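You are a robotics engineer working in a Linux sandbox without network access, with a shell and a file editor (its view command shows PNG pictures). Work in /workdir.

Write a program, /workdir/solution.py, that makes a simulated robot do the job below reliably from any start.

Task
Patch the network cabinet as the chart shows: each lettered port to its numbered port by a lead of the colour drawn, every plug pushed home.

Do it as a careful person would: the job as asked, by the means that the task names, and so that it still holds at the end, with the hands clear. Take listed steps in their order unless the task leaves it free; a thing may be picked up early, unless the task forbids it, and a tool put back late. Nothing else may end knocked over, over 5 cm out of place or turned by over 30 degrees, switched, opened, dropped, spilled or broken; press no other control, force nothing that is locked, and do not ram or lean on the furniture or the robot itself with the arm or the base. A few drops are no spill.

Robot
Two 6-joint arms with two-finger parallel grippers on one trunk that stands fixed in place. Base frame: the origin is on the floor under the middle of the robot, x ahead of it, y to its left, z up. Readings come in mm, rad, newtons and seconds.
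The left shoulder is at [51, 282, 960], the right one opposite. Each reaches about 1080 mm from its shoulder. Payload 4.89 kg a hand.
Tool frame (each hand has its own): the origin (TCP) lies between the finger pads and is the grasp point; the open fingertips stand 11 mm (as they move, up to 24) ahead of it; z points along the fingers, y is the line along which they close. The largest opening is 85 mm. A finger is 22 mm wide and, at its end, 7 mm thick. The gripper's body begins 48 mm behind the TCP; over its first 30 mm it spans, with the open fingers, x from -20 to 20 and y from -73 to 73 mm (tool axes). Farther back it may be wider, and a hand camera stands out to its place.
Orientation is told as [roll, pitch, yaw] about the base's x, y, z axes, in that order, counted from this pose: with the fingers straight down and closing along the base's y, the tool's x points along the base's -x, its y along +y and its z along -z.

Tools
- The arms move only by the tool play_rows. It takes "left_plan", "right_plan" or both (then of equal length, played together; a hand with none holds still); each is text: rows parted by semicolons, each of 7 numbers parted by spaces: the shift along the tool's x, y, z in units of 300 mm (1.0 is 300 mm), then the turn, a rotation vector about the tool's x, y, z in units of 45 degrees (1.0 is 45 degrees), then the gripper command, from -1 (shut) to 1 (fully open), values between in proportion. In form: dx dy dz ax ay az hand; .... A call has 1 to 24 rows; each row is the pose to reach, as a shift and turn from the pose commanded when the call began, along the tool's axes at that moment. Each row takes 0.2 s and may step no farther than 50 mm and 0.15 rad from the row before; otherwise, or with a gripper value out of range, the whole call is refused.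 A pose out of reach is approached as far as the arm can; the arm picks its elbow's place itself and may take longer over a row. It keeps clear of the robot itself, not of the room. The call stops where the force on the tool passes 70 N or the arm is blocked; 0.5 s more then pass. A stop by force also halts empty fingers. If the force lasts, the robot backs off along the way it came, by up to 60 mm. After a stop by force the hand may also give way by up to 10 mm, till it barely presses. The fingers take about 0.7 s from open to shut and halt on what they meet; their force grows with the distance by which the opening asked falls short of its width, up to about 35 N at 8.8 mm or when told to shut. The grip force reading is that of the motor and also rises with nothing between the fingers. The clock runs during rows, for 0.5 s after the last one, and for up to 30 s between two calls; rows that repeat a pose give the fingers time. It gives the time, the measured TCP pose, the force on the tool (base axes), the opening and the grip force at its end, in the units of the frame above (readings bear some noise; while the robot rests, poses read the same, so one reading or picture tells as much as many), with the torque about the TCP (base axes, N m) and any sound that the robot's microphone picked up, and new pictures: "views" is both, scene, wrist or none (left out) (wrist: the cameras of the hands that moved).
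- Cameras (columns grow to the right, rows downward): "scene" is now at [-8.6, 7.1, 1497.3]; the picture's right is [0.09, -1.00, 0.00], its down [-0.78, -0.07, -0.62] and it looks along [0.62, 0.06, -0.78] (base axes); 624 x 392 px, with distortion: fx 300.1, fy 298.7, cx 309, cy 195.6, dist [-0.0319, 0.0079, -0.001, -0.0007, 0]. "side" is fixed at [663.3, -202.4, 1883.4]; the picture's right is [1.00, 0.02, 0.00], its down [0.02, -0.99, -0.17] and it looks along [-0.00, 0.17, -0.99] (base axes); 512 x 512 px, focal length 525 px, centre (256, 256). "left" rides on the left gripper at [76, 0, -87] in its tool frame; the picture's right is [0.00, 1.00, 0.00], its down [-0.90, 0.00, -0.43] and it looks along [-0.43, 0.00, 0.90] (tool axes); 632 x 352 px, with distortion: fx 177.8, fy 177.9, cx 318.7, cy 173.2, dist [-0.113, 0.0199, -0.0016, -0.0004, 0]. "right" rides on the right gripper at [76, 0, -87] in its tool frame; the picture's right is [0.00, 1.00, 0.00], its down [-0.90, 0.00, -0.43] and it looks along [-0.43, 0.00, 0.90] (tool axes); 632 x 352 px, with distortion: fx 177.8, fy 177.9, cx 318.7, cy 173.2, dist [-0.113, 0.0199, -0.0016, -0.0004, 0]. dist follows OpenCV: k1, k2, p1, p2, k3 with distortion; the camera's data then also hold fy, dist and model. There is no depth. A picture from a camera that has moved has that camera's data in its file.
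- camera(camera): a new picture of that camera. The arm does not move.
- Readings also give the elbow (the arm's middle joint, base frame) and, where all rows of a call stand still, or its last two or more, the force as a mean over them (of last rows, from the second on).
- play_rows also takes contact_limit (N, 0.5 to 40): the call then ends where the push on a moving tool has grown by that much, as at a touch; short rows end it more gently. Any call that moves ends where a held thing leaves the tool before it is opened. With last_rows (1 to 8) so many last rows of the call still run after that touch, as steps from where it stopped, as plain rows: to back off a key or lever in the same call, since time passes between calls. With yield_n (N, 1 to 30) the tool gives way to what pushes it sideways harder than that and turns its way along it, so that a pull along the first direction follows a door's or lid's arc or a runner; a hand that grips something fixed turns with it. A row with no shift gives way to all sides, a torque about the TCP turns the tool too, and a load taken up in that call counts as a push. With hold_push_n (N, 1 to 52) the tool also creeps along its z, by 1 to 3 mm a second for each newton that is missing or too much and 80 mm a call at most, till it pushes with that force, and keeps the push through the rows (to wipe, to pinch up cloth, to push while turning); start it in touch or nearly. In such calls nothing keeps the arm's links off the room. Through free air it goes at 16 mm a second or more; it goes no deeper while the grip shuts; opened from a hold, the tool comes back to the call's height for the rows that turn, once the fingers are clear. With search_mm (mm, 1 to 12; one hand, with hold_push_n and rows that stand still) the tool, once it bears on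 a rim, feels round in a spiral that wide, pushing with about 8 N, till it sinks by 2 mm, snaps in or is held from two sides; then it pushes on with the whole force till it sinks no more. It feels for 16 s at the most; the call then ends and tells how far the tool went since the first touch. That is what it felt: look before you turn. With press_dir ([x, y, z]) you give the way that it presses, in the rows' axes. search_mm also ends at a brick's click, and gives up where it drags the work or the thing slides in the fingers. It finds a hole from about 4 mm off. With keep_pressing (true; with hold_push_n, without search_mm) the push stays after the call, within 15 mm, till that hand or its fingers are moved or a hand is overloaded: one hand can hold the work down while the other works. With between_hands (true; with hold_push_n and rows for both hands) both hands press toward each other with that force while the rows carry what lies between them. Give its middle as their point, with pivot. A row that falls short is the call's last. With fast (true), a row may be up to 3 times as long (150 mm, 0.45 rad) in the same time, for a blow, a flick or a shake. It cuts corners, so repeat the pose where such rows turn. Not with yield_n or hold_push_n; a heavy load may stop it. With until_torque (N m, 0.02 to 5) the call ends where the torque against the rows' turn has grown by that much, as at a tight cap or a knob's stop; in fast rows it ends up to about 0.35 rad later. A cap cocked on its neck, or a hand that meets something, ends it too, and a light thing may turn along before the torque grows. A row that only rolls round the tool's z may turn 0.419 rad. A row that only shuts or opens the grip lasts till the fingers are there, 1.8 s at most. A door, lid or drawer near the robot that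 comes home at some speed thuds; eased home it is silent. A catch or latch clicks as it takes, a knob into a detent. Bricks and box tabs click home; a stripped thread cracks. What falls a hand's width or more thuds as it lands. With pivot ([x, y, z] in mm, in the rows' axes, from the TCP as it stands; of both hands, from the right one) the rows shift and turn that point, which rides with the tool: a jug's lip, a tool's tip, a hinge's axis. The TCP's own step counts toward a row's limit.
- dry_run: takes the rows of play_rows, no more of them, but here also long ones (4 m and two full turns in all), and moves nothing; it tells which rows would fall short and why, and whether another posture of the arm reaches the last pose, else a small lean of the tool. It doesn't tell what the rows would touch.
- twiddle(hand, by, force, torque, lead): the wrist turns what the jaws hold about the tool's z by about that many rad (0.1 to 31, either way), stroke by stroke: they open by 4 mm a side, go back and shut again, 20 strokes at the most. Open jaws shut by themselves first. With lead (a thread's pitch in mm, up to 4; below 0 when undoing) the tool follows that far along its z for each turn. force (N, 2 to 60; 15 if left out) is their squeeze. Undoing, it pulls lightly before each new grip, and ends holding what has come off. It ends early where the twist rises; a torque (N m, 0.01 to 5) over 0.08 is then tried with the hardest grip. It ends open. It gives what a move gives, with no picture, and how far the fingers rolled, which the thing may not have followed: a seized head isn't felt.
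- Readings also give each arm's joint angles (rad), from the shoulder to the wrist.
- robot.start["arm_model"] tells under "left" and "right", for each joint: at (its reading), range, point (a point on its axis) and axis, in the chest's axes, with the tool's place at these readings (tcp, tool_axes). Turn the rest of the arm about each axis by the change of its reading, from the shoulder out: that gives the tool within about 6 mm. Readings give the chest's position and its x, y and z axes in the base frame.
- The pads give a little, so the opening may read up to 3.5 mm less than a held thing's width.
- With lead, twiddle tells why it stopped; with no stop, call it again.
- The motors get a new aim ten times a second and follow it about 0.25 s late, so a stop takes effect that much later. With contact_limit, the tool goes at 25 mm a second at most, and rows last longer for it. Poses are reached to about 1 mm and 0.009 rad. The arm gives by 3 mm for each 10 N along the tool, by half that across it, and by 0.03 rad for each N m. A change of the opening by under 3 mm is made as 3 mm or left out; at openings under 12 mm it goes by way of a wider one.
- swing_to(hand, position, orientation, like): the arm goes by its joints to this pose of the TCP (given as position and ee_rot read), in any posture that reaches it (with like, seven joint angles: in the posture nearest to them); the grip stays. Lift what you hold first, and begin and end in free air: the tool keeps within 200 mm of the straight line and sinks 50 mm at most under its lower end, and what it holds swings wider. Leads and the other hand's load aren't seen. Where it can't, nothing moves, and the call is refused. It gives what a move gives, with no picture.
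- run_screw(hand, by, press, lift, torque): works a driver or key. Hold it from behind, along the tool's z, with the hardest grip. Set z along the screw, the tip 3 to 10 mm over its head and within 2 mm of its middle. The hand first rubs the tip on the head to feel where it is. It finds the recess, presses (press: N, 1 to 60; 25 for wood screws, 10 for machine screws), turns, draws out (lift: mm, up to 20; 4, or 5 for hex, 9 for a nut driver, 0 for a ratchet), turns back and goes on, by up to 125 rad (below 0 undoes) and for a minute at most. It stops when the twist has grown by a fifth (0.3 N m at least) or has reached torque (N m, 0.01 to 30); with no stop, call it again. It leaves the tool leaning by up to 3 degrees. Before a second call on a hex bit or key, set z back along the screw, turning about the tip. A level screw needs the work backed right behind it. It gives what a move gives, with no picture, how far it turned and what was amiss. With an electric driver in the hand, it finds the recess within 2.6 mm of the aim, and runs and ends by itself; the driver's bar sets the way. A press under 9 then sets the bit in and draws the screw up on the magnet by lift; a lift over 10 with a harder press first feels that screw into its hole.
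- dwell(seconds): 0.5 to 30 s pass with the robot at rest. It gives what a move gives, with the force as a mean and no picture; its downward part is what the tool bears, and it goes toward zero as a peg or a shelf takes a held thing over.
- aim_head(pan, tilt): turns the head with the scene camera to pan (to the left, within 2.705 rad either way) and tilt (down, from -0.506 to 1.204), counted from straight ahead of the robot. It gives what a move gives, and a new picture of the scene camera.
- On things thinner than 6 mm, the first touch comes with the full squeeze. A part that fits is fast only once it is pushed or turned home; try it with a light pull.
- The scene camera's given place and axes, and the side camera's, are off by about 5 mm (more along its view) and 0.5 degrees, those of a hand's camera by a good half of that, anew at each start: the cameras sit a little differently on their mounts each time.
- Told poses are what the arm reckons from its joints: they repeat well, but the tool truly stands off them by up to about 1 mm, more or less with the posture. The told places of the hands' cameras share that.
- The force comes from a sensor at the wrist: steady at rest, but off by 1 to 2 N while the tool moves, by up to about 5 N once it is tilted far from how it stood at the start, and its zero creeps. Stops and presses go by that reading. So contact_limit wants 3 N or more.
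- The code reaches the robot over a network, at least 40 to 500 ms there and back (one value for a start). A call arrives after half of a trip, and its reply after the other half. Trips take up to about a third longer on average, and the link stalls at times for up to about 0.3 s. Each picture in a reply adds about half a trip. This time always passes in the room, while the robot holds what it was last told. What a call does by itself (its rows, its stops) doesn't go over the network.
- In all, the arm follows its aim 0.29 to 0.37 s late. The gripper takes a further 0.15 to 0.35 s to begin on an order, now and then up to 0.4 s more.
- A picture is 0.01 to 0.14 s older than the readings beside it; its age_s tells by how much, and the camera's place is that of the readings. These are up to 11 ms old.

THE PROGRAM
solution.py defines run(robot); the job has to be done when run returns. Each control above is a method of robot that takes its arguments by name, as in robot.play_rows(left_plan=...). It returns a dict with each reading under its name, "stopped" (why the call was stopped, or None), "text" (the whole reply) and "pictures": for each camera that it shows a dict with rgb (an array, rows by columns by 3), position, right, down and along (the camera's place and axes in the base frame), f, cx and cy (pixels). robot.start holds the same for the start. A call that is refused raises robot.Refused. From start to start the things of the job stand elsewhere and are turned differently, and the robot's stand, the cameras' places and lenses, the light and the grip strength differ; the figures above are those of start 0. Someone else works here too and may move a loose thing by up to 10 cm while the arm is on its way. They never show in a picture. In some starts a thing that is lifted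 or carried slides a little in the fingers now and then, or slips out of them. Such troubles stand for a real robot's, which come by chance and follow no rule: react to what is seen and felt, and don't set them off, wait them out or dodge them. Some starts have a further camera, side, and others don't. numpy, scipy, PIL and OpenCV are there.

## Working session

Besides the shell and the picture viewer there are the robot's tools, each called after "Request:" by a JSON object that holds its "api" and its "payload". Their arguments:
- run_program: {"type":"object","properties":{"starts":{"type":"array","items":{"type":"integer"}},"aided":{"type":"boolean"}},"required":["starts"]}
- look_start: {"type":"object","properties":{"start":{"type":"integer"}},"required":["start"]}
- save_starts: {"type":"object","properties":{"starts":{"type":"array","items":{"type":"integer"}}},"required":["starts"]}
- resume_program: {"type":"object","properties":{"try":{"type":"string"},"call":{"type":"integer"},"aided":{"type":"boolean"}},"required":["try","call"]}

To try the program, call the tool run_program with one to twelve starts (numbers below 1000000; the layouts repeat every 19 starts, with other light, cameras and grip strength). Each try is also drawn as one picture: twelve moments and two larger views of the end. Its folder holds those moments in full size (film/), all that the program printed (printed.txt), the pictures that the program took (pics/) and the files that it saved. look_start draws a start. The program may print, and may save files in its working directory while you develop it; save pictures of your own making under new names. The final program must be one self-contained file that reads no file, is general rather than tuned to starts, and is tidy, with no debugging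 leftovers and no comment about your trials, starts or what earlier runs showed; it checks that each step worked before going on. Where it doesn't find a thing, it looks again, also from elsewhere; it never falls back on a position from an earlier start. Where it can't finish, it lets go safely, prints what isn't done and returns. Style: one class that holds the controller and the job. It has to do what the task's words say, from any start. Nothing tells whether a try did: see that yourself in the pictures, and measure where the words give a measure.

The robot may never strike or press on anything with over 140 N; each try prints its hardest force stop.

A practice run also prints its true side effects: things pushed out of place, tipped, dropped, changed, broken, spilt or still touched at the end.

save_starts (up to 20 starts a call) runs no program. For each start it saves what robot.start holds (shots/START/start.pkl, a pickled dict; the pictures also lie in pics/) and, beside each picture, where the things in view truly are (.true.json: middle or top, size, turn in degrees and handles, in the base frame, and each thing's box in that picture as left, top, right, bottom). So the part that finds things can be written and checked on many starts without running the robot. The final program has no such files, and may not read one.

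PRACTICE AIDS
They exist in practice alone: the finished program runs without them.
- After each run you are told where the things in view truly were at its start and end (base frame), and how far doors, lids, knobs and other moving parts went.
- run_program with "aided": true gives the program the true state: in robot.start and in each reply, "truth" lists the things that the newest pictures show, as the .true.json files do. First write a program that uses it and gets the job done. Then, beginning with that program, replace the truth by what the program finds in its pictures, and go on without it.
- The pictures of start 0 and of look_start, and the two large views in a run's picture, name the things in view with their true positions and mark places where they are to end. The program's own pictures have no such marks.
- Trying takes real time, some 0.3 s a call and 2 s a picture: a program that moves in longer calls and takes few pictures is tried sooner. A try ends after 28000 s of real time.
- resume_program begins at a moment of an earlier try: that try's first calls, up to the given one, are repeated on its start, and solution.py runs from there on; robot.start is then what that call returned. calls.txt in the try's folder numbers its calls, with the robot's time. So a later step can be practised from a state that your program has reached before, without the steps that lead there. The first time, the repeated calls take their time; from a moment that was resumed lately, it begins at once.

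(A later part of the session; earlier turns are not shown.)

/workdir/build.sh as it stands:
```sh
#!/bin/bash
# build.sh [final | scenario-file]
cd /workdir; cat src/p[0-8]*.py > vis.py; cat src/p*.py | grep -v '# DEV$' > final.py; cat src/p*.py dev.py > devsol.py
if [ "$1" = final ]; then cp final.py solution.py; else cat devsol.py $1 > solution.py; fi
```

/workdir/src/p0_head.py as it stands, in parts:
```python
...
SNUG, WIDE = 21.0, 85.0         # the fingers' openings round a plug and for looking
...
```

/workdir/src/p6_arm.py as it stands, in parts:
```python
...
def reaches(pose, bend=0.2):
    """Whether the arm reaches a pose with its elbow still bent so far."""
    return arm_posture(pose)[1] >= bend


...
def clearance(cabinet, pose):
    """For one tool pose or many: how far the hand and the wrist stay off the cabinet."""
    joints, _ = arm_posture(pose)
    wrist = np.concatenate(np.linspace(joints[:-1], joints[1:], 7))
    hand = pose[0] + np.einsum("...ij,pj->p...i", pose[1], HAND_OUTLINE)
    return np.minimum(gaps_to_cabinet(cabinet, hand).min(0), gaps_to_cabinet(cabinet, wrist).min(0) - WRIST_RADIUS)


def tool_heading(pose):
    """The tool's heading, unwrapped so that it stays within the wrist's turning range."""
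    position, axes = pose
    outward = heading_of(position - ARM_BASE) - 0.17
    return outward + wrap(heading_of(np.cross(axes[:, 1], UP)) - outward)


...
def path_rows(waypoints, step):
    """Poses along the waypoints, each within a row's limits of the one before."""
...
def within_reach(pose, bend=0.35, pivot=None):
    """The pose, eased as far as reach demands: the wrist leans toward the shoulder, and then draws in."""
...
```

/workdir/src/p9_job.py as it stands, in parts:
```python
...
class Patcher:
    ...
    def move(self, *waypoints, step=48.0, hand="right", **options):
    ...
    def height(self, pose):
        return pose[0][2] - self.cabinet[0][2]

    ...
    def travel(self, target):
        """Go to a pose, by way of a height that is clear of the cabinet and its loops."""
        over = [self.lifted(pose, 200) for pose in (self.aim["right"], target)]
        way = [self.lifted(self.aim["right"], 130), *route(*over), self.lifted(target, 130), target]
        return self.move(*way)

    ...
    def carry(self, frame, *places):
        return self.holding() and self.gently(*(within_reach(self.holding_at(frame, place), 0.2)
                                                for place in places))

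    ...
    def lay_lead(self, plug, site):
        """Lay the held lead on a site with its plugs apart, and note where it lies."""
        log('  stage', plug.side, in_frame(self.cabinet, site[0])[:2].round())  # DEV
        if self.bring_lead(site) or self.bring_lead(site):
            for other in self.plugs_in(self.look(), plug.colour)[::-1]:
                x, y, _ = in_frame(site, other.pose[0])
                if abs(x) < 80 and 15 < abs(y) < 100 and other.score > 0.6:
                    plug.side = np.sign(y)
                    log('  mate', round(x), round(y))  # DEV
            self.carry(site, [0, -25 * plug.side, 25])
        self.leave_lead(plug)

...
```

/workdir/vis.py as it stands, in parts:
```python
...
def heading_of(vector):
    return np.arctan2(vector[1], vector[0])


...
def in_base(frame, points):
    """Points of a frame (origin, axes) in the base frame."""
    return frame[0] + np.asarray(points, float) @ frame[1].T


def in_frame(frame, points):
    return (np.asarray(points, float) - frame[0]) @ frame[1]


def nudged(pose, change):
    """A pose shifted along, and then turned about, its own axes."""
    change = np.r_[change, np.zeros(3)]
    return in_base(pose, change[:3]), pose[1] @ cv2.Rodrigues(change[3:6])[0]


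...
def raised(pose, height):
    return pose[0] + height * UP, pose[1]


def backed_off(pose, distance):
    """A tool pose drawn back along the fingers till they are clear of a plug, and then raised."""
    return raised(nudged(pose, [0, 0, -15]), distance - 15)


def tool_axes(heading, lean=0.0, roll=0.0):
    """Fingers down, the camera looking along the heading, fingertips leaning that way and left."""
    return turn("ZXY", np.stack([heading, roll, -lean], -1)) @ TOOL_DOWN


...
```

```bash
cd /workdir && cat src/p0_head.py src/p1_geom.py src/p6_arm.py
```

```text
"""Patch a network cabinet as its chart shows.

The head camera reads the chart.  The right hand's camera finds the cabinet, its ports and the
leads, and the right hand plugs the leads in one by one, lower port first.  Lengths are in mm.
"""
from itertools import combinations, product
from types import SimpleNamespace

import cv2
import numpy as np
from scipy import ndimage
from scipy.optimize import least_squares, linear_sum_assignment
from scipy.spatial.transform import Rotation

COLOURS = ("red", "green", "blue", "yellow")
RED, GREEN, BLUE, YELLOW = range(4)
TINT_RAMPS = ((0.22, 0.52), (0.12, 0.38), (0.08, 0.38), (0.30, 0.54))
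LETTERS = "ABCDEFGH"
UP = np.array([0.0, 0.0, 1.0])
TOOL_DOWN = np.diag([-1.0, 1.0, -1.0])
USUAL_BENCH_HEIGHT = 745.0      # only seeds the search; the bench is then measured

# The cabinet's frame: origin on the bench under the middle of the lower face, x into the
# cabinet, y along the rows toward port 1, z up.  Ports 0-7 are numbered, 8-15 lettered.
PITCH = 30.0
PORTS = np.array([[back, (3.5 - column) * PITCH, height]
                  for back, height in ((0.0, 35.0), (65.0, 90.0)) for column in range(8)])
SWITCH_BOX = np.array([[0.0, -150.0, 0.0], [65.0, 150.0, 63.0]])
PANEL_BOX = np.array([[65.0, -155.0, 0.0], [160.0, 155.0, 123.0]])

# A plug's frame: origin in the middle of its coloured boot, x toward its pale nose, z up.
BOOT = np.array([[-12.0, -6.5, -5.6], [12.0, 6.5, 5.6]])
NOSE = np.array([[12.0, -5.9, -4.0], [25.0, 5.9, 4.0]])
RELIEF = np.array([[x, r * np.cos(a), r * np.sin(a)] for x, r in ((-12, 4.8), (-26, 2.2))
                   for a in np.arange(8) * np.pi / 4])
PLUG_BOX = np.array([[-18.0, -7.0, -6.0], [25.0, 7.0, 6.0]])

# The right arm.  Its hand stands off the plane of its upper arm and forearm by the wrist's offset.
ARM_BASE = np.array([60.0, -420.0, 960.0])
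UPPER_ARM, FOREARM, WRIST_OFFSET, WRIST_LENGTH, HAND_LENGTH = 425.0, 392.0, 134.0, 100.0, 242.0
WRIST_RADIUS, BODY_RADIUS = 42.0, 51.0

# The hand in the tool's frame.  The jaws are given as (depth, half thickness, half width).
FINGERTIP = 24.0
CAMERA_SEAT = np.array([76.0, 0.0, -87.0])
JAW_SHAPE = np.array([(-80, 20, 67), (-48, 20, 55), (-30, 15, 46), (-12, 11, 31), (5, 11, 23), (22, 11, 19)])
GRIP_PLACES = (-4.0, 6.0, -14.0, 19.0, -22.0, -38.0, -60.0)     # along a plug; the first suits a port
SNUG, WIDE = 21.0, 85.0         # the fingers' openings round a plug and for looking

CARRY_HEIGHT = 420.0            # a lead that is held this high hangs clear of everything
LAYING_PATH = ((65, 0, CARRY_HEIGHT), (65, 0, 340), (50, 0, 290), (0, 0, 180), (0, 0, 60))
HOME_DEPTH = 13.5               # how deep a plug's tip goes into a port
SURVEY_SPOTS = ((-90, 270), (120, 270), (-100, 0), (-90, -230), (130, -210), (230, -120),
                (200, 100), (20, 380), (-200, 150), (-200, -130), (20, -350))

# Where the chart's lines bend, from the letters' patches (0) to the legend's swatches (1).
LINE_TOP, LINE_FOOT = 0.085, 0.455


# ---------------------------------------------------------------- geometry and pictures

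def turn(axis, angle):
    return Rotation.from_euler(axis, angle).as_matrix()


def wrap(angle):
    return (angle + np.pi) % (2 * np.pi) - np.pi


def heading_of(vector):
    return np.arctan2(vector[1], vector[0])


def ramp(value, low, high):
    return np.clip((value - low) / (high - low), 0.0, 1.0)


def grid(xs, ys, zs):
    return np.array(np.meshgrid(xs, ys, zs, indexing="ij"), float).reshape(3, -1).T


def corners(box):
    return grid(*box.T)


def in_base(frame, points):
    """Points of a frame (origin, axes) in the base frame."""
    return frame[0] + np.asarray(points, float) @ frame[1].T


def in_frame(frame, points):
    return (np.asarray(points, float) - frame[0]) @ frame[1]


def nudged(pose, change):
    """A pose shifted along, and then turned about, its own axes."""
    change = np.r_[change, np.zeros(3)]
    return in_base(pose, change[:3]), pose[1] @ cv2.Rodrigues(change[3:6])[0]


def angle_between(one, other):
    return np.linalg.norm(cv2.Rodrigues(one[1].T @ other[1])[0])


def raised(pose, height):
    return pose[0] + height * UP, pose[1]


def backed_off(pose, distance):
    """A tool pose drawn back along the fingers till they are clear of a plug, and then raised."""
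    return raised(nudged(pose, [0, 0, -15]), distance - 15)


def tool_axes(heading, lean=0.0, roll=0.0):
    """Fingers down, the camera looking along the heading, fingertips leaning that way and left."""
    return turn("ZXY", np.stack([heading, roll, -lean], -1)) @ TOOL_DOWN


def make_view(picture, mount=np.zeros(6)):
    """A picture with its camera model and soft colour masks; mount corrects the camera's seat."""
    u, _, vt = np.linalg.svd(np.array([picture[k] for k in ("right", "down", "along")], float))
    rgb = np.asarray(picture["rgb"], np.float32)
    r, g, b = np.moveaxis(rgb, 2, 0)
    level = rgb.max(2) + 10
    tints = np.array([r - np.maximum(g, b) - 0.5 * np.maximum(g - b, 0), g - np.maximum(r, b),
                      b - np.maximum(r, g), np.minimum(r, g) - b]) / level
    masks = np.array([ramp(tint, *limits) for tint, limits in zip(tints, TINT_RAMPS)])
    white = rgb.min(2)
    pale = ramp(white / (cv2.medianBlur(white.astype(np.uint8), 45) + 5.0), 1.03, 1.25)
    view = SimpleNamespace(
        told=(np.array(picture["position"], float), u @ vt), rgb=rgb, tints=tints, masks=masks, pale=pale,
        K=np.array([[picture["f"], 0, picture["cx"]],
                    [0, picture.get("fy", picture["f"]), picture["cy"]], [0, 0, 1.0]]),
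        dist=np.array(picture.get("dist", np.zeros(5)), float))
    return seated(view, mount)


def seated(view, mount):
    """The view with its camera shifted and turned by mount, in the camera's own axes."""
    position, axes = view.told
    view.position = position + mount[:3] @ axes
    view.axes = Rotation.from_rotvec(mount[3:]).as_matrix() @ axes
    return view


def project(view, points):
    local = (np.asarray(points, float) - view.position) @ view.axes.T
    depth = np.maximum(local[..., 2], 1e-3)
    x, y = np.clip(local[..., 0] / depth, -4, 4), np.clip(local[..., 1] / depth, -4, 4)
    k1, k2, p1, p2, k3 = view.dist
    r2 = x * x + y * y
    gain = np.maximum(1 + r2 * (k1 + r2 * (k2 + r2 * k3)), 0.5)
    column = x * gain + 2 * p1 * x * y + p2 * (r2 + 2 * x * x)
    row = y * gain + p1 * (r2 + 2 * y * y) + 2 * p2 * x * y
    return np.stack([column, row], -1) * np.diag(view.K)[:2] + view.K[:2, 2]


def on_level(view, pixels, height):
    """Where the rays through the pixels meet a horizontal plane."""
    flat = cv2.undistortPointsIter(np.asarray(pixels, float).reshape(-1, 1, 2), view.K, view.dist,
                                   None, None, (cv2.TERM_CRITERIA_COUNT, 30, 0)).reshape(-1, 2)
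    rays = np.c_[flat, np.ones(len(flat))] @ view.axes
    return view.position + rays * ((height - view.position[2]) / np.minimum(rays[:, 2:], -1e-3))


def sample(image, pixels, outside=0.0):
    return ndimage.map_coordinates(image, [pixels[..., 1], pixels[..., 0]], order=1, cval=outside)


def peaks(image, size, least):
    """Pixels (column, row) of the local maxima, the highest first."""
    rows, columns = np.nonzero((image >= ndimage.maximum_filter(image, size)) & (image > least))
    order = np.argsort(-image[rows, columns])
    return np.c_[columns, rows][order].astype(float)


def placed(points, origins, headings):
    """The points of a level model at each origin and heading: origins x headings x points x 3."""
    return origins[:, None, None] + np.einsum("hij,pj->hpi", turn("z", headings[:, None]), points)



# ---------------------------------------------------------------- the arm

def arm_posture(pose):
    """For one tool pose or many: the wrist's three joints, and the elbow's bend (0 if out of reach)."""
    position, axes = pose
    last = position - HAND_LENGTH * axes[..., 2]
    x, y, _ = np.moveaxis(last - ARM_BASE, -1, 0)
    swing = np.arctan2(y, x) - np.arcsin(WRIST_OFFSET / np.maximum(np.hypot(x, y), WRIST_OFFSET))
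    inward = np.stack([-np.sin(swing), np.cos(swing), 0 * swing], -1)
    outward = np.cross(axes[..., 2], inward)
    outward /= np.linalg.norm(outward, axis=-1, keepdims=True)
    middle = last - WRIST_LENGTH * outward
    first = middle - WRIST_OFFSET * inward
    span = np.linalg.norm(first - ARM_BASE, axis=-1)
    bend = np.arccos(np.clip((span ** 2 - UPPER_ARM ** 2 - FOREARM ** 2) / (2 * UPPER_ARM * FOREARM), -1, 1))
    return np.array([first, middle, last]), bend * (np.sum(outward * axes[..., 0], -1) < 0.99)


def reaches(pose, bend=0.2):
    """Whether the arm reaches a pose with its elbow still bent so far."""
    return arm_posture(pose)[1] >= bend


def hand_outline():
    """Points on the outside of the nearly shut hand and its camera, in the tool's frame."""
    depths = np.linspace(JAW_SHAPE[0, 0], JAW_SHAPE[-1, 0], 13)
    sizes = np.array([np.interp(depths, JAW_SHAPE[:, 0], column) for column in JAW_SHAPE.T[[1, 2, 0]]]).T
    jaws = (sizes[:, None] * grid([-1, 1], np.linspace(-1, 1, 7), [1])).reshape(-1, 3)
    radius, angle, depth = grid([BODY_RADIUS], np.arange(20) * np.pi / 10, np.linspace(-190, -70, 9)).T
    body = np.c_[radius * np.cos(angle), radius * np.sin(angle), depth]
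    return np.vstack([jaws, body, CAMERA_SEAT + grid([-20, 20], [-45, 0, 45], [0, -25])])


HAND_OUTLINE = hand_outline()


def gaps_to_cabinet(cabinet, points):
    local = in_frame(cabinet, points)
    return np.minimum(*(np.linalg.norm(local - np.clip(local, *box), axis=-1) for box in (SWITCH_BOX, PANEL_BOX)))


def clearance(cabinet, pose):
    """For one tool pose or many: how far the hand and the wrist stay off the cabinet."""
    joints, _ = arm_posture(pose)
    wrist = np.concatenate(np.linspace(joints[:-1], joints[1:], 7))
    hand = pose[0] + np.einsum("...ij,pj->p...i", pose[1], HAND_OUTLINE)
    return np.minimum(gaps_to_cabinet(cabinet, hand).min(0), gaps_to_cabinet(cabinet, wrist).min(0) - WRIST_RADIUS)


def tool_heading(pose):
    """The tool's heading, unwrapped so that it stays within the wrist's turning range."""
    position, axes = pose
    outward = heading_of(position - ARM_BASE) - 0.17
    return outward + wrap(heading_of(np.cross(axes[:, 1], UP)) - outward)


def between(start, end, share):
    """A pose on the way from one to another, turning the way that the wrist can."""
    first, last = tool_heading(start), tool_heading(end)
    near, far = turn("z", -first) @ start[1], turn("z", -last) @ end[1]
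    lean = near @ cv2.Rodrigues(share * cv2.Rodrigues(near.T @ far)[0])[0]
    return start[0] + share * (end[0] - start[0]), turn("z", first + share * (last - first)) @ lean


def path_rows(waypoints, step):
    """Poses along the waypoints, each within a row's limits of the one before."""
    poses = []
    for start, end in zip(waypoints, waypoints[1:]):
        swing = 10 * angle_between(start, between(start, end, 0.1))
        count = int(np.ceil(max(np.linalg.norm(end[0] - start[0]) / step, swing / 0.14, 1)))
        poses += [between(start, end, (i + 1) / count) for i in range(count)]
    return poses


def within_reach(pose, bend=0.35, pivot=None):
    """The pose, eased as far as reach demands: the wrist leans toward the shoulder, and then draws in."""
    pivot = pose[0] if pivot is None else pivot
    inward = (ARM_BASE - pivot) * [1, 1, 0]
    inward /= np.linalg.norm(inward)
    for amount in np.arange(0, 1.6, 0.05):
        lean = cv2.Rodrigues(min(amount, 0.6) * np.cross(UP, inward))[0]
        eased = pivot + lean @ (pose[0] - pivot) + 300 * max(amount - 0.6, 0) * inward, lean @ pose[1]
        if reaches(eased, bend):
            return eased
    return pose


def route(start, end):
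    """Waypoints within reach from one pose to another."""
    count = len(path_rows([start, end], 40)) // 3 + 2
    return [within_reach(between(start, end, share)) for share in np.linspace(0, 1, count)]


def plan_grip(cabinet, pose, along=GRIP_PLACES[0]):
    """The best grip so far along a plug at a pose, or None.  In a direct grip, it can go into a port."""
    skews, leans, rolls = grid(np.linspace(-1, 1, 9), np.linspace(-0.75, 0.75, 41), np.linspace(-0.3, 0.3, 13)).T
    axes = tool_axes(heading_of(pose[1][:, 0]) + skews, leans, rolls)
    by_cable = along < RELIEF[:, 0].min()
    middle = in_base(pose, [along, 0, 0])
    middle = middle + UP * max(cabinet[0][2] + 6 - middle[2], 0)
    sags = 11 * abs(np.sin(leans)) + 14 * abs(np.sin(rolls)) - (6.5 if by_cable else 5.3)
    positions = middle - axes[..., 2] * (FINGERTIP - sags / axes[:, 2, 2])[:, None]
    bends = arm_posture((positions, axes))[1]
    slants = leans - np.arcsin(pose[1][2, 0])
    direct = (abs(skews) < 0.1) & (abs(rolls) < 0.11) & (slants > -0.03) & (slants < 0.4)
    costs = (abs(skews) * (0.5 if by_cable else 1) + 0.7 * abs(slants - 0.15) + 3 * abs(rolls) + 0.6 * ~direct
             + ramp(bends, 0.3, 0.2) * 0.2)
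    allowed = np.flatnonzero((bends >= 0.2) & (abs(rolls) < 0.11 if by_cable else abs(skews) < 0.6))
    for batch in np.array_split(allowed[np.argsort(costs[allowed])], len(allowed) // 40 + 1):
        for i in batch[clearance(cabinet, (positions[batch], axes[batch])) > 4]:
            return SimpleNamespace(pose=(positions[i], axes[i]), along=along, skew=skews[i], cost=costs[i],
                                   opening=SNUG + 22 * abs(skews[i]), direct=direct[i] and along == GRIP_PLACES[0])
    return None
```

```bash
cd /workdir && sed -n 262,402p src/p9_job.py
```

```text
        arrivals, _ = follow_cable(view, self.cabinet, link.colour, self.seated_plug(port), plugs)
        costs = [min(-arrival, 30) + np.linalg.norm(plug.pose[0] - link.landed) / 10 + 20 * (1 - plug.score)
                 + 40 * any(same_plug(plug, other) for other in self.loose) for plug, arrival in zip(plugs, arrivals)]
        log('  mates', [(self.local(p)[:2].round().tolist(), round(heading_of(self.cabinet[1].T @ p.pose[1][:, 0]), 2), round(p.score, 2), round(max(a, -99), 1), round(c)) for p, a, c in zip(plugs, arrivals, costs) if c < 70])  # DEV
        return plugs[np.argmin(costs)] if plugs and min(costs) < 48 else None

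    def find_mate(self, link, port):
        for count, spot in enumerate(((-100, 70), (-100, 190), (-190, 120), (-60, -30), (0, 180), (-170, -60))):
            view = self.look_beside(link, *spot)
            if count == 0:
                self.check_cabinet(view)
            mate = self.mate_in(view, link, port)
            if mate:
                return mate
        return None

    def mate_is_clear(self, view, link):
        """Whether the other plug of the held lead has come to lie on the free side, easy to grip."""
        for plug in self.plugs_in(view, link.colour):
            x, y, _ = self.local(plug)
            beside = (y - PORTS[link.lower, 1]) * link.side
            grip = x < -15 and 60 < beside < 240 and plan_grip(self.cabinet, plug.pose)
            if plug.score > .6 and abs(y - PORTS[link.lower, 1]) > 12: log('  landed', round(x), round(beside), round(heading_of(self.cabinet[1].T @ plug.pose[1][:, 0]), 2), round(plug.score, 2), grip and round(crowding([view], plug.pose, grip), 2))  # DEV
            usual = beside > 85 and plug.pose[1][:, 0] @ self.cabinet[1][:, 0] > 0.5
            if (grip and (usual or link.landings > 2) and crowding([view], plug.pose, grip) < 0.18
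                    and not any(same_plug(plug, other) for other in self.loose)):
                link.landed = plug.pose[0]
                return True
        return False

    # ------------------------------------------------------------ gripping

    def grips(self, plug):
        return filter(None, (plan_grip(self.cabinet, plug.pose, along) for along in GRIP_PLACES))

    def examine(self, plug):
        """Look at a plug from beside and from over it.  Gives it with its exact pose, and the pictures."""
        def exposure(pose):
            x, y, _ = in_frame(self.cabinet, pose[0])
            return x - 0.5 * abs(y) + 0.1 * self.height(pose)

        grip = next(self.grips(plug), None)
        if not grip:
            return None, []
        above = backed_off(grip.pose, 60)
        sides = [raised(nudged(above, [0, side, 0]), rise) for side in (-80, 80) for rise in (25, 70)]
        sides = [side for side in sides if clearance(self.cabinet, side) > 15 and reaches(side)]
        self.opening["right"] = SNUG + 5
        self.travel(min(sides, key=exposure, default=raised(above, 40)))
        views = [self.look()]
        self.move(above, contact_limit=10)
        views.append(self.look())
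        seen = [other for view in views for other in self.plugs_in(view, plug.colour) if same_plug(plug, other, 22)]
        if not seen:
            log('  not there')  # DEV
            return None, views
        close = min(seen, key=lambda other: np.linalg.norm(other.pose[0] - plug.pose[0]) - 300 * other.weight)
        close.pose, misfit = fit_plug(views, plug.colour, close.pose, [5, 5, 3, 0.3, 0.2, 0.3])
        log('  fit', self.local(close).round(1), Rotation.from_matrix(self.cabinet[1].T @ close.pose[1]).as_euler('xyz'), round(misfit, 2))  # DEV
        if self.height(close.pose) < 8.5 and abs(close.pose[1][2, 0]) < 0.09:
            close.pose = (np.r_[close.pose[0][:2], self.cabinet[0][2] + 6],
                          turn("z", heading_of(close.pose[1][:, 0])))
        return close, views

    def take(self, plug):
        """Grip a plug where the fingers have room.  True if it is held so that it can go into a port."""
        def cost(grip):
            return (10 * crowding(views, close.pose, grip) + grip.cost + 0.2 * GRIP_PLACES.index(grip.along)
                    + (not grip.direct) + 1.5 * self.tries_near(in_base(close.pose, [grip.along, 0, 0]), 4))

        close, views = self.examine(plug)
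        grip = close and min(self.grips(close), key=cost, default=None)
        if not grip:
            self.tried += [plug.pose[0]] * 3
            return False
        self.opening["right"] = grip.opening
        if self.move(backed_off(grip.pose, 60), backed_off(grip.pose, 25), step=20, contact_limit=10):
            self.move(backed_off(grip.pose, 15), grip.pose, step=5, contact_limit=6)
        middle = in_base(close.pose, [grip.along, 0, 0])
        short = in_frame(self.pose(), grip.pose[0])[2]
        if short < 6:
            self.set_opening(0)
        tool, width = self.pose(), self.reading["right_gripper_width"]
        nose = close.pose[1][:, 0] @ tool[1]
        axes = turn("y", np.clip(np.arctan2(nose[2], -nose[0]), -0.1, 0.45) - np.pi)
        self.held = in_frame(tool, middle) * [1, 0, 1] - grip.along * axes[:, 0], axes
        self.on_side = abs(grip.along) < 15 and 11 < width < 12.7
        log('  grip', width, 'along', grip.along, 'skew', grip.skew, self.held[0].round(1), round(nose[2], 2), grip.direct, 'short', round(short, 1), 'crowd', round(crowding(views, close.pose, grip), 2))  # DEV
        if not 1 < width < 17:
            self.tried.append(middle)
            self.let_go()
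        return self.holding() and grip.direct and 13 < width < 15 and short < 3.5

    def holding(self):
        return self.held is not None and self.reading["right_gripper_width"] > 1

    def held_pose(self):
        tool = self.pose()
        return in_base(tool, self.held[0]), tool[1] @ self.held[1]

    def grip_has_kept(self, view, colour):
        """False if a picture clearly shows that the held plug has slid or tipped in the fingers."""
        expected = self.held_pose()
        found, misfit = fit_plug([view], colour, expected, [3, 1, 0.01, 0.001, 0.2, 0.001])
        ahead, aside, _ = in_frame(expected, found[0])
        tilt = found[1][:, 0] @ expected[1][:, 2]
        log('  inhand', np.array([ahead, aside]), 'tilt', round(tilt, 3), round(misfit, 2))  # DEV
        if misfit < 0.55 or not self.asides:
            self.asides.append(aside)
        return misfit > 0.45 or abs(ahead) < 3.5 and abs(tilt) < 0.17

    def let_go(self):
        """Open round the held plug and draw the fingers away from it."""
        self.held = None
        self.set_opening(max(24, self.reading["right_gripper_width"] + 6))
        self.move(backed_off(self.aim["right"], 40), step=15)

    # ------------------------------------------------------------ carrying and laying leads

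    def holding_at(self, frame, place):
        """The tool pose that has the held plug's boot at a place of a frame, along its axes."""
        axes = frame[1] @ self.held[1].T
        return in_base(frame, place) - axes @ self.held[0], axes

    def gently(self, *waypoints):
        """Move with the held plug; False if it catches or is lost."""
        return self.move(*waypoints, step=25, contact_limit=8) and self.holding()

    def carry(self, frame, *places):
        return self.holding() and self.gently(*(within_reach(self.holding_at(frame, place), 0.2)
                                                for place in places))

    def lift_lead(self):
        """Lift the held lead till it hangs free.  If it catches on a loop, draw it aside and let go."""
        start = self.aim["right"]
        if self.gently(*route(self.lifted(start, 150), self.lifted(start, CARRY_HEIGHT))):
            return True
        self.snags += 1
        x, y, _ = in_frame(self.cabinet, start[0])
        beside = y - PORTS[list(self.filled), 1]
        if self.holding() and x < 30 and any(abs(beside) < 240) and self.snags % 4:
```

```bash
cd /workdir && cat src/p5_plugs.py src/p7_plan.py; cat scen_far.py dev.py; cat t19.py
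```

```text
# ---------------------------------------------------------------- plugs and cables

def behind(view, cabinet, points, boxes=(SWITCH_BOX, PANEL_BOX)):
    """Which points are hidden by boxes of the cabinet's frame."""
    eye, points = in_frame(cabinet, view.position), in_frame(cabinet, points)
    hidden = np.zeros(points.shape[:-1], bool)
    for box in boxes:
        shares = np.array([(side - eye) / (points - eye + 1e-9) for side in box + [[-3], [3]]])
        hidden |= shares.min(0).max(-1) < np.minimum(shares.max(0).min(-1), 1)
    return hidden


def find_plugs(view, cabinet, colour):
    """The plugs of a colour that lie on the bench in a picture: a thick boot with a pale nose."""
    level = cabinet[0][2] + PLUG_BOX[1, 2]
    steps = np.arange(-330, 331, 2.0)
    floor = grid(view.position[0] + steps, view.position[1] + steps, [level + 2])
    mask, coloured = view.masks[colour], view.masks.max(0)
    thick = sample(mask, project(view, floor)) * ~behind(view, cabinet, floor)
    thick = cv2.GaussianBlur(thick.reshape(len(steps), -1), (0, 0), 2.0)
    headings = np.radians(np.arange(0, 360, 10.0))
    parts = (grid([-9, -3, 3, 8], [-4, 0, 4], [3]), grid([16, 19, 22], [-2.5, 2.5], [4]),
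             grid([-16, -20], [0], [1]), grid([-14, -4, 6, 16, 26], [-15, 15], [2]))
    plugs = []
    for column, row in peaks(thick, 7, 0.5).astype(int)[:40]:
        origins = floor[row * len(steps) + column] + grid(*[np.arange(-6, 7, 2.0)] * 2, [-2])
        boot, nose, relief, beside = (project(view, placed(part, origins, headings)) for part in parts)
        score = (sample(mask, boot).mean(-1) ** 2 * sample(view.pale * (1 - mask), nose).mean(-1) ** 0.5
                 * (0.5 + 0.5 * sample(mask, relief).mean(-1)) * (1 - sample(coloured, beside).mean(-1) ** 1.5))
        i, j = np.unravel_index(score.argmax(), score.shape)
        if score[i, j] > 0.35:
            plugs.append(SimpleNamespace(
                colour=colour, pose=(origins[i], turn("z", headings[j])), view=view, score=score[i, j],
                weight=score[i, j] * (view.position[2] - level) / np.sum((origins[i] - view.position) ** 2)))
    return distinct(plugs)


def distinct(plugs):
    """The plugs without repeats, each as it was best seen."""
    kept = []
    for plug in sorted(plugs, key=lambda plug: -plug.weight):
        if all(np.linalg.norm(other.pose[0] - plug.pose[0]) > 13 for other in kept):
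            kept.append(plug)
    return kept


def same_plug(one, other, within=10.0):
    return (one.colour == other.colour and np.linalg.norm(one.pose[0] - other.pose[0]) < within
            and one.pose[1][:, 0] @ other.pose[1][:, 0] > 0.85)


def confirmed(plugs):
    """Those of the plugs that lie at the same place in two pictures."""
    return distinct([plug for plug in plugs
                     if any(other.view is not plug.view and same_plug(plug, other) for other in plugs)])


def outside(view, pose, points, pixels):
    """How far each pixel lies outside the outline of a convex part of a plug."""
    outline = project(view, in_base(pose, points))
    outline = outline[cv2.convexHull(outline.astype(np.float32), returnPoints=False)[:, 0]]
    edges = np.roll(outline, -1, 0) - outline
    normals = edges[:, ::-1] * [1, -1] / (np.linalg.norm(edges, axis=1, keepdims=True) + 1e-9)
    return (pixels @ normals.T - (outline * normals).sum(1)).max(1)


def plug_layers(view, pose, pixels, blur):
    """How much of each pixel the parts of a plug and their tops cover."""
    boot, nose = corners(BOOT), corners(NOSE)
    parts = [[RELIEF], [boot, boot[1::2]], [nose, nose[1::2]]]
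    distances = abs(in_frame(pose, view.position)[0] - np.array([2 * BOOT[0, 0], 0, 2 * BOOT[1, 0]]))
    layers = np.empty((0, len(pixels)))
    for i in np.argsort(-distances):
        covers = [0.5 - 0.5 * np.tanh(outside(view, pose, points, pixels) / blur) for points in parts[i]]
        layers = np.vstack([layers * (1 - covers[0]), covers])
    return layers.T


def plug_window(view, colour, pose, margin):
    """The pixels round a plug, the pairs of them that are compared, and their colour steps."""
    outline = project(view, in_base(pose, corners(PLUG_BOX)))
    size = view.pale.shape[::-1]
    low = np.clip(outline.min(0) - margin, 0, size).astype(int)
    high = np.clip(outline.max(0) + margin + 1, 0, size).astype(int)
    pixels = grid(np.arange(low[0], high[0]), np.arange(low[1], high[1]), [0])[:, :2].astype(int)
    foreign = cv2.dilate(np.delete(view.masks, colour, 0).max(0), np.ones((3, 3)))
    pixels = pixels[(outside(view, pose, corners(PLUG_BOX), pixels) < margin)
                    & (foreign[pixels[:, 1], pixels[:, 0]] < 0.6)]
    index = np.full(np.add(size, 2), -1)
    index[tuple(pixels.T)] = np.arange(len(pixels))
    pairs = np.vstack([np.c_[np.arange(len(pixels)), index[tuple((pixels + step).T)]] for step in ((2, 0), (0, 2))])
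    pairs = pairs[pairs[:, 1] >= 0]
    rgb = view.rgb[pixels[:, 1], pixels[:, 0]]
    steps = rgb[pairs[:, 0]] - rgb[pairs[:, 1]]
    return view, pixels, pairs, steps / np.sqrt(np.sum(steps ** 2) / (steps.size + 1) + 1)


def fit_plug(views, colour, pose, freedom):
    """The pose, within about freedom of the given one, whose edges best fit the pictures."""
    def misses(x):
        parts = [x[:6] / np.array(freedom), x[6:]]
        for view, pixels, pairs, steps in windows:
            layers = plug_layers(view, nudged(pose, x), pixels, np.exp(x[6]))
            edges = layers[pairs[:, 0]] - layers[pairs[:, 1]]
            paints = np.linalg.solve(edges.T @ edges + 1e-2 * np.eye(edges.shape[1]), edges.T @ steps)
            parts.append((steps - edges @ paints).ravel())
        return np.concatenate(parts)

    x = np.r_[np.zeros(6), 0.7]
    for margin in (5, 2):
        windows = [plug_window(view, colour, nudged(pose, x), margin) for view in views]
        fit = least_squares(misses, x, loss="soft_l1", x_scale=[1, 1, 1, 0.05, 0.05, 0.05, 0.3], max_nfev=12, ftol=1e-4)
        x = fit.x
    return nudged(pose, x), np.mean(fit.fun[7:] ** 2) if len(fit.fun) > 100 else 1.0


def crowding(views, pose, grip):
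    """The share of the fingers' places beside a plug that cables or other plugs take up."""
    across = grip.opening / 2 + np.arange(0.5, 9, 2)
    fingers = grid(np.linspace(-12, 12, 13), np.r_[-across, across], [1])
    places = in_base(nudged(pose, [grip.along, 0, 0, 0, 0, grip.skew]), fingers)
    taken = np.ones(len(places))
    for view in views:
        pixels = project(view, places)
        other = outside(view, pose, corners(PLUG_BOX), pixels) > 1.0
        taken = np.minimum(taken, sample(cv2.dilate(view.masks.max(0), np.ones((2, 2))), pixels) * other)
    return taken.mean()


def follow_cable(view, cabinet, colour, start, ends):
    """Follow a cable from the plug at start.

    Gives how smoothly it runs on into each of the plugs in ends (0 is perfect, less is worse), and
    the side of the plug (1 left, -1 right) that it curls back on.
    """
    level = cabinet[0][2] + 4

    def tail(pose):
        near, far = on_level(view, project(view, in_base(pose, [[-14, 0, 0], [-24, 0, 0]])), level)
        return far, heading_of(far - near)

    tint = view.tints[colour]
    ridge = ramp(tint - cv2.medianBlur((tint * 100 + 128).astype(np.uint8), 31) / 100 + 1.28, 0.04, 0.25)
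    ridge = ridge * ramp(view.masks[colour] - np.delete(view.masks, colour, 0).max(0), -0.5, -0.1)
    place, first = tail(start)
    places, angles, scores = place[None], np.array([first]), np.zeros(1)
    tails = [tail(plug.pose) for plug in ends]
    arrivals = np.full(len(ends), -np.inf)
    bends = np.array([-0.45, -0.25, -0.1, 0, 0.1, 0.25, 0.45])
    for step in range(95):
        angles = (angles[:, None] + bends).ravel()
        places = np.repeat(places, len(bends), 0) + 4 * np.c_[np.cos(angles), np.sin(angles), 0 * angles]
        seen = np.where(behind(view, cabinet, places), 0.3, sample(ridge, project(view, places), 0.5))
        scores = (scores[:, None] - 3 * bends ** 2).ravel() + seen - 1
        order = np.argsort(-scores)
        cells = np.round(np.c_[places[:, :2] / 2.5, angles / 0.2]).astype(np.int64) @ [1 << 32, 1 << 16, 1]
        keep = order[np.sort(np.unique(cells[order], return_index=True)[1])[:1500]]
        places, angles, scores = places[keep], angles[keep], scores[keep]
        if step == 55:
            side = np.sign(first - angles[0])
        if step >= 55:
            for i, (place, angle) in enumerate(tails):
                miss = np.sum((places - place) ** 2, 1) / 16 + 4 * wrap(angles - angle - np.pi) ** 2
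                arrivals[i] = max(arrivals[i], np.max(scores - miss))
    return arrivals, side




# ---------------------------------------------------------------- the order of work

def in_zone(place, link, margin=0.0):
    """Whether a place of the cabinet's frame lies where a link's loop and its free plug come to lie."""
    beside = (place[1] - PORTS[link.lower, 1]) * link.side
    return -135 - margin < place[0] < 15 + margin and -60 - margin < beside < 150 + margin


def leeway(place, links):
    """About how many of the links can be made before a plug at a place is in the way."""
    first = next((count for count, link in enumerate(links) if in_zone(place, link, 15)), len(links))
    return 4 * np.sqrt(first) + np.linalg.norm(place - PORTS[links[0].lower] + [70, 0, 0]) / 400


def plan_links(chart, plugs):
    """Order the links so that the filled ports form one growing block, with few leads in its way.

    The plugs are (colour, place).  A link's side is that of its lower port on which no loops stand.
    """
    def ordered(sides):
        numbers = [sides[1:].count(1)]
        for side in sides[1:]:
            numbers.append(min(numbers) - 1 if side > 0 else max(numbers) + 1)
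        return [SimpleNamespace(lower=number, upper=8 + letter, colour=colour, side=side, landings=0)
                for wanted, side in zip(numbers, sides) for letter, number, colour in chart if number == wanted]

    def clutter(links):
        left, total = list(range(len(plugs))), 0.0
        for count, link in enumerate(links):
            used = sorted((i for i in left if plugs[i][0] == link.colour),
                          key=lambda i: leeway(plugs[i][1], links[count:]))[:2]
            blocking = [i for i in left if i not in used and in_zone(plugs[i][1], link)]
            left = [i for i in left if i not in used + blocking]
            total += (len(blocking) * (1 + 8 / (1 + count ** 2)) + 0.2 * (link.side > 0)
                      + 0.3 * sum(in_zone(plugs[i][1], link, 25) for i in left))
        return total

    return min(map(ordered, product((-1, 1), repeat=len(chart))), key=clutter)

def run(robot):
    j = Patcher(robot)
    chart = j.learn_chart()
    j.locate_cabinet([make_view(robot.start["pictures"][n]) for n in ("scene", "right", "left")])
    robot.aim_head(pan=0.0, tilt=0.85)
    j.survey([c for _, _, c in chart]); j.sites = [p.pose for p in j.loose]
    dump('loose.pkl', [(p.colour, p.pose, p.score) for p in j.loose])
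    j.links = plan_links(chart, [(p.colour, j.local(p)) for p in j.loose]); log('plan', [(l.lower, l.side) for l in j.links])
    for k in range(4):
        far = [p for p in j.loose if p.colour == RED and j.local(p)[1] < 0]
        if not far: break
        log('LOWER', k, j.reading['t'])
        plug = j.best_end(min(far, key=lambda p: j.local(p)[0]), -1)
        if plug: j.pick_up(plug)
        if j.holding():
            j.lay_lead(plug, j.free_site(plug)[0]); j.best_end(plug, -1); break
    print(j.reading['t'])
import pickle
np.set_printoptions(precision=2,suppress=True,linewidth=250,legacy='1.25')
_L=[]; _N={}
def log(*a):
    if not _L: _L.append(open('log.txt','w'))
    print(*a,file=_L[0],flush=True)
def dump(f,x): pickle.dump(x,open(f,'wb'))
def picname(c='right'):
    _N[c]=_N.get(c,0)+1; return f'#{_N[c]}'
from vis import *; from dl import *; import time
F=pickle.load(open('far.pkl','rb'))
st=pickle.load(open('shots/2/start.pkl','rb'))
print(arm_posture((np.array(st['right_position']),tool_axes(0.)))[1],st['right_joint angles'])
for s,(cab,P) in F.items():
    for p in sorted(P,key=lambda p:in_frame(cab,p[0])[0]):
        out=f'{s:2d} {in_frame(cab,p[0])[:2].round()}'; t=time.time()
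        for a in GRIP_PLACES:
            if a>0: continue
            g=plan_grip(cab,p,a)
            if g:
                h=heading_of(p[1][:,0])+g.skew; z=g.pose[1][:,2]@turn('z',h)
                out+=f' |{a:.0f}: s{g.skew:.2f} l{np.arctan2(z[0],-z[2]):.2f} r{np.arcsin(z[1]):.2f} c{g.cost:.1f}'
            else: out+=f' |{a:.0f}: -'
        if s in (1,2,3,4,5,9,15,16,18): print(out.replace('0.','.'),f'{time.time()-t:.1f}s')
```

```bash
cd /workdir && python3 - <<'E'
import re
p='src/p9_job.py'; s=open(p).read()
old=s[s.index("    def examine(self, plug):"):s.index("        self.opening[\"right\"] = SNUG + 5")]
new='''    def pose_over(self, plug):
        """The nearest pose over a plug, facing its way, that is within reach and clear of the cabinet."""
        place, axes = plug.pose[0], tool_axes(heading_of(plug.pose[1][:, 0]), 0.15)
        for distance in range(80, 250, 15):
            pose = within_reach((in_base(plug.pose, [-9, 0, distance]), axes), 0.25, place)
            if clearance(self.cabinet, pose) > 12:
                break
        return pose

    def examine(self, plug):
        """Look at a plug from beside and from over it.  Gives it with its exact pose, and the pictures."""
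        def exposure(pose):
            x, y, _ = in_frame(self.cabinet, pose[0])
            return x - 0.5 * abs(y) + 0.1 * self.height(pose)

        above = self.pose_over(plug)
        sides = [raised(nudged(above, [0, side, 0]), rise) for side in (-80, 80) for rise in (25, 70)]
        sides = [side for side in sides if way_is_free(self.cabinet, side, above, 11)]
'''
s=s.replace(old,new)
s=s.replace('''        self.opening["right"] = grip.opening
        if self.move(backed_off(grip.pose, 60), backed_off(grip.pose, 25), step=20, contact_limit=10):
''','''        self.opening["right"] = grip.opening
        if not way_is_free(self.cabinet, self.aim["right"], backed_off(grip.pose, 60), 4):
            self.travel(backed_off(grip.pose, 60))
        if self.move(backed_off(grip.pose, 60), backed_off(grip.pose, 25), step=20, contact_limit=10):
''')
s=s.replace("self.carry(site, [0, -25 * plug.side, 25])","self.carry(site, [0, -25 * plug.side, 40])")
open(p,'w').write(s)
p='src/p6_arm.py'; s=open(p).read()
s=s.replace('''def plan_grip(''','''def way_is_free(cabinet, start, end, margin):
    """Whether the straight way between two poses takes little turning, is within reach and clears the cabinet."""
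    return abs(tool_heading(end) - tool_heading(start)) < 0.6 and all(
        reaches(pose, 0.1) and clearance(cabinet, pose) > margin for pose in [start] + path_rows([start, end], 15))


def plan_grip(''')
open(p,'w').write(s)
E
./build.sh; python3 t19.py > /tmp/a42.txt; sed -i 's/WRIST_RADIUS, BODY_RADIUS = 42.0/WRIST_RADIUS, BODY_RADIUS = 54.0/' src/p0_head.py; ./build.sh; python3 t19.py > /tmp/a54.txt; cat /tmp/a42.txt; cat /tmp/a54.txt
```

```text
1.4767807299252342 [0.007, 0.253, 0.0, 1.475, 1.728, 1.571, 0.007]
 1 [  76. -215.] |-4: - |-14: s.25 l-.27 r-.29 c2.0 |-22: s.00 l-.24 r-.29 c1.9 |-38: s.75 l-.45 r.00 c1.4 |-60: s.75 l-.56 r.00 c1.5 0.1s
 1 [ 119. -223.] |-4: - |-14: - |-22: - |-38: s1.00 l-.68 r-.04 c1.8 |-60: s.75 l-.71 r-.08 c2.0 0.1s
 2 [ 195. -22.] |-4: s.50 l-.42 r-.18 c2.1 |-14: s.50 l-.45 r-.13 c2.0 |-22: s.50 l-.49 r-.09 c1.8 |-38: s.50 l-.56 r-.04 c1.5 |-60: s.75 l-.75 r.04 c1.8 0.1s
 2 [ 235. -204.] |-4: s.00 l-.53 r.04 c1.2 |-14: s.00 l-.56 r.04 c1.3 |-22: s.00 l-.60 r.04 c1.4 |-38: - |-60: - 0.0s
 3 [  29. -216.] |-4: s.00 l-.30 r-.10 c1.2 |-14: s.00 l-.38 r-.09 c1.3 |-22: s.00 l-.41 r-.09 c1.3 |-38: s.00 l-.49 r-.04 c1.3 |-60: s.50 l-.60 r-.00 c1.4 0.0s
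 3 [  73. -218.] |-4: - |-14: - |-22: - |-38: s.75 l-.56 r-.04 c1.7 |-60: s.75 l-.71 r-.00 c1.6 0.1s
 4 [ 199. -26.] |-4: s.25 l-.56 r-.04 c1.6 |-14: s.25 l-.53 r-.13 c1.8 |-22: s.25 l-.57 r-.13 c1.9 |-38: s1.00 l-.60 r.00 c1.7 |-60: - 0.0s
 4 [ 239. -278.] |-4: - |-14: - |-22: - |-38: - |-60: - 0.0s
 5 [ 243. -19.] |-4: s-.50 l.49 r.00 c1.3 |-14: s-.50 l.49 r.00 c1.3 |-22: s-.50 l.49 r.00 c1.3 |-38: s-.50 l.52 r-.00 c1.1 |-60: s-.50 l.52 r-.00 c1.1 0.0s
 5 [ 283. -211.] |-4: s-.50 l.72 r-.11 c2.0 |-14: s-.50 l.72 r-.11 c2.0 |-22: s-.50 l.76 r-.11 c2.0 |-38: s-.75 l.68 r.00 c1.3 |-60: s-1.00 l.52 r.00 c1.4 0.0s
 9 [  77. -238.] |-4: s.25 l-.50 r-.22 c2.1 |-14: s.25 l-.53 r-.09 c1.7 |-22: s.25 l-.60 r-.08 c1.7 |-38: s.50 l-.75 r-.00 c1.5 |-60: - 0.1s
 9 [ 119. -228.] |-4: - |-14: - |-22: - |-38: - |-60: - 0.1s
15 [ 156. -227.] |-4: s.00 l-.12 r-.25 c1.5 |-14: s.00 l-.19 r-.25 c1.6 |-22: s.00 l-.23 r-.24 c1.6 |-38: s.50 l-.41 r-.00 c1.2 |-60: s.50 l-.49 r-.00 c1.3 0.1s
15 [ 197. -237.] |-4: s.50 l-.31 r-.29 c2.5 |-14: s.50 l-.39 r-.23 c2.3 |-22: s.50 l-.42 r-.23 c2.2 |-38: s1.00 l-.56 r-.00 c1.6 |-60: s1.00 l-.64 r-.00 c1.7 0.1s
16 [ 152. -209.] |-4: s.00 l-.04 r-.25 c1.5 |-14: s.00 l-.11 r-.20 c1.5 |-22: s.00 l-.19 r-.15 c1.4 |-38: s.25 l-.30 r-.05 c1.3 |-60: s.25 l-.45 r-.00 c1.1 0.1s
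16 [ 196. -206.] |-4: - |-14: - |-22: - |-38: s1.00 l-.49 r.00 c1.5 |-60: s.75 l-.56 r.00 c1.5 0.1s
18 [ 183. -201.] |-4: - |-14: - |-22: - |-38: - |-60: s.75 l-.64 r.00 c1.7 0.1s
18 [ 226. -189.] |-4: - |-14: - |-22: - |-38: - |-60: - 0.1s
1.4767807299252342 [0.007, 0.253, 0.0, 1.475, 1.728, 1.571, 0.007]
 1 [  76. -215.] |-4: - |-14: s.25 l-.27 r-.29 c2.0 |-22: s.00 l-.24 r-.29 c1.9 |-38: s.75 l-.45 r.00 c1.4 |-60: s.75 l-.56 r.00 c1.5 0.1s
 1 [ 119. -223.] |-4: - |-14: - |-22: - |-38: s1.00 l-.68 r-.04 c1.8 |-60: s.75 l-.71 r-.08 c2.0 0.1s
 2 [ 195. -22.] |-4: s.50 l-.42 r-.18 c2.1 |-14: s.50 l-.45 r-.13 c2.0 |-22: s.50 l-.49 r-.09 c1.8 |-38: s.50 l-.56 r-.04 c1.5 |-60: - 0.1s
 2 [ 235. -204.] |-4: s.00 l-.53 r.04 c1.2 |-14: s.50 l-.47 r.27 c2.5 |-22: s.50 l-.51 r.26 c2.6 |-38: - |-60: - 0.1s
 3 [  29. -216.] |-4: s.00 l-.30 r-.10 c1.2 |-14: s.00 l-.38 r-.09 c1.3 |-22: s.00 l-.41 r-.09 c1.3 |-38: s.00 l-.49 r-.04 c1.3 |-60: s.50 l-.60 r-.00 c1.4 0.0s
 3 [  73. -218.] |-4: - |-14: - |-22: - |-38: s.75 l-.56 r-.04 c1.7 |-60: s.75 l-.71 r-.00 c1.6 0.1s
 4 [ 199. -26.] |-4: s.25 l-.56 r-.04 c1.6 |-14: s.25 l-.53 r-.13 c1.8 |-22: s.50 l-.53 r-.09 c2.0 |-38: - |-60: - 0.1s
 4 [ 239. -278.] |-4: - |-14: - |-22: - |-38: - |-60: - 0.0s
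 5 [ 243. -19.] |-4: s-.50 l.49 r.00 c1.3 |-14: s-.50 l.49 r.00 c1.3 |-22: s-.50 l.49 r.00 c1.3 |-38: s-.50 l.52 r-.00 c1.1 |-60: s-.50 l.52 r-.00 c1.1 0.0s
 5 [ 283. -211.] |-4: s-.50 l.72 r-.11 c2.0 |-14: s-.50 l.72 r-.11 c2.0 |-22: s-.50 l.76 r-.11 c2.0 |-38: s-.75 l.68 r.00 c1.3 |-60: s-1.00 l.52 r.00 c1.4 0.1s
 9 [  77. -238.] |-4: s.25 l-.50 r-.22 c2.1 |-14: s.25 l-.53 r-.09 c1.7 |-22: s.25 l-.60 r-.08 c1.7 |-38: s.50 l-.75 r-.00 c1.5 |-60: - 0.1s
 9 [ 119. -228.] |-4: - |-14: - |-22: - |-38: - |-60: - 0.1s
15 [ 156. -227.] |-4: s.00 l-.12 r-.25 c1.5 |-14: s.00 l-.19 r-.25 c1.6 |-22: s.00 l-.23 r-.24 c1.6 |-38: s.50 l-.41 r-.00 c1.2 |-60: s.50 l-.49 r-.00 c1.3 0.1s
15 [ 197. -237.] |-4: s.50 l-.31 r-.29 c2.5 |-14: s.50 l-.39 r-.23 c2.3 |-22: s.50 l-.42 r-.23 c2.2 |-38: s1.00 l-.53 r-.00 c1.6 |-60: s1.00 l-.60 r-.04 c1.9 0.1s
16 [ 152. -209.] |-4: s.00 l-.04 r-.25 c1.5 |-14: s.00 l-.11 r-.20 c1.5 |-22: s.00 l-.19 r-.15 c1.4 |-38: s.25 l-.30 r-.05 c1.3 |-60: s.25 l-.45 r-.00 c1.1 0.1s
16 [ 196. -206.] |-4: - |-14: - |-22: - |-38: s1.00 l-.49 r.00 c1.5 |-60: s.75 l-.53 r-.00 c1.5 0.1s
18 [ 183. -201.] |-4: - |-14: - |-22: - |-38: - |-60: s.75 l-.64 r.00 c1.7 0.1s
18 [ 226. -189.] |-4: - |-14: - |-22: - |-38: - |-60: - 0.1s
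```

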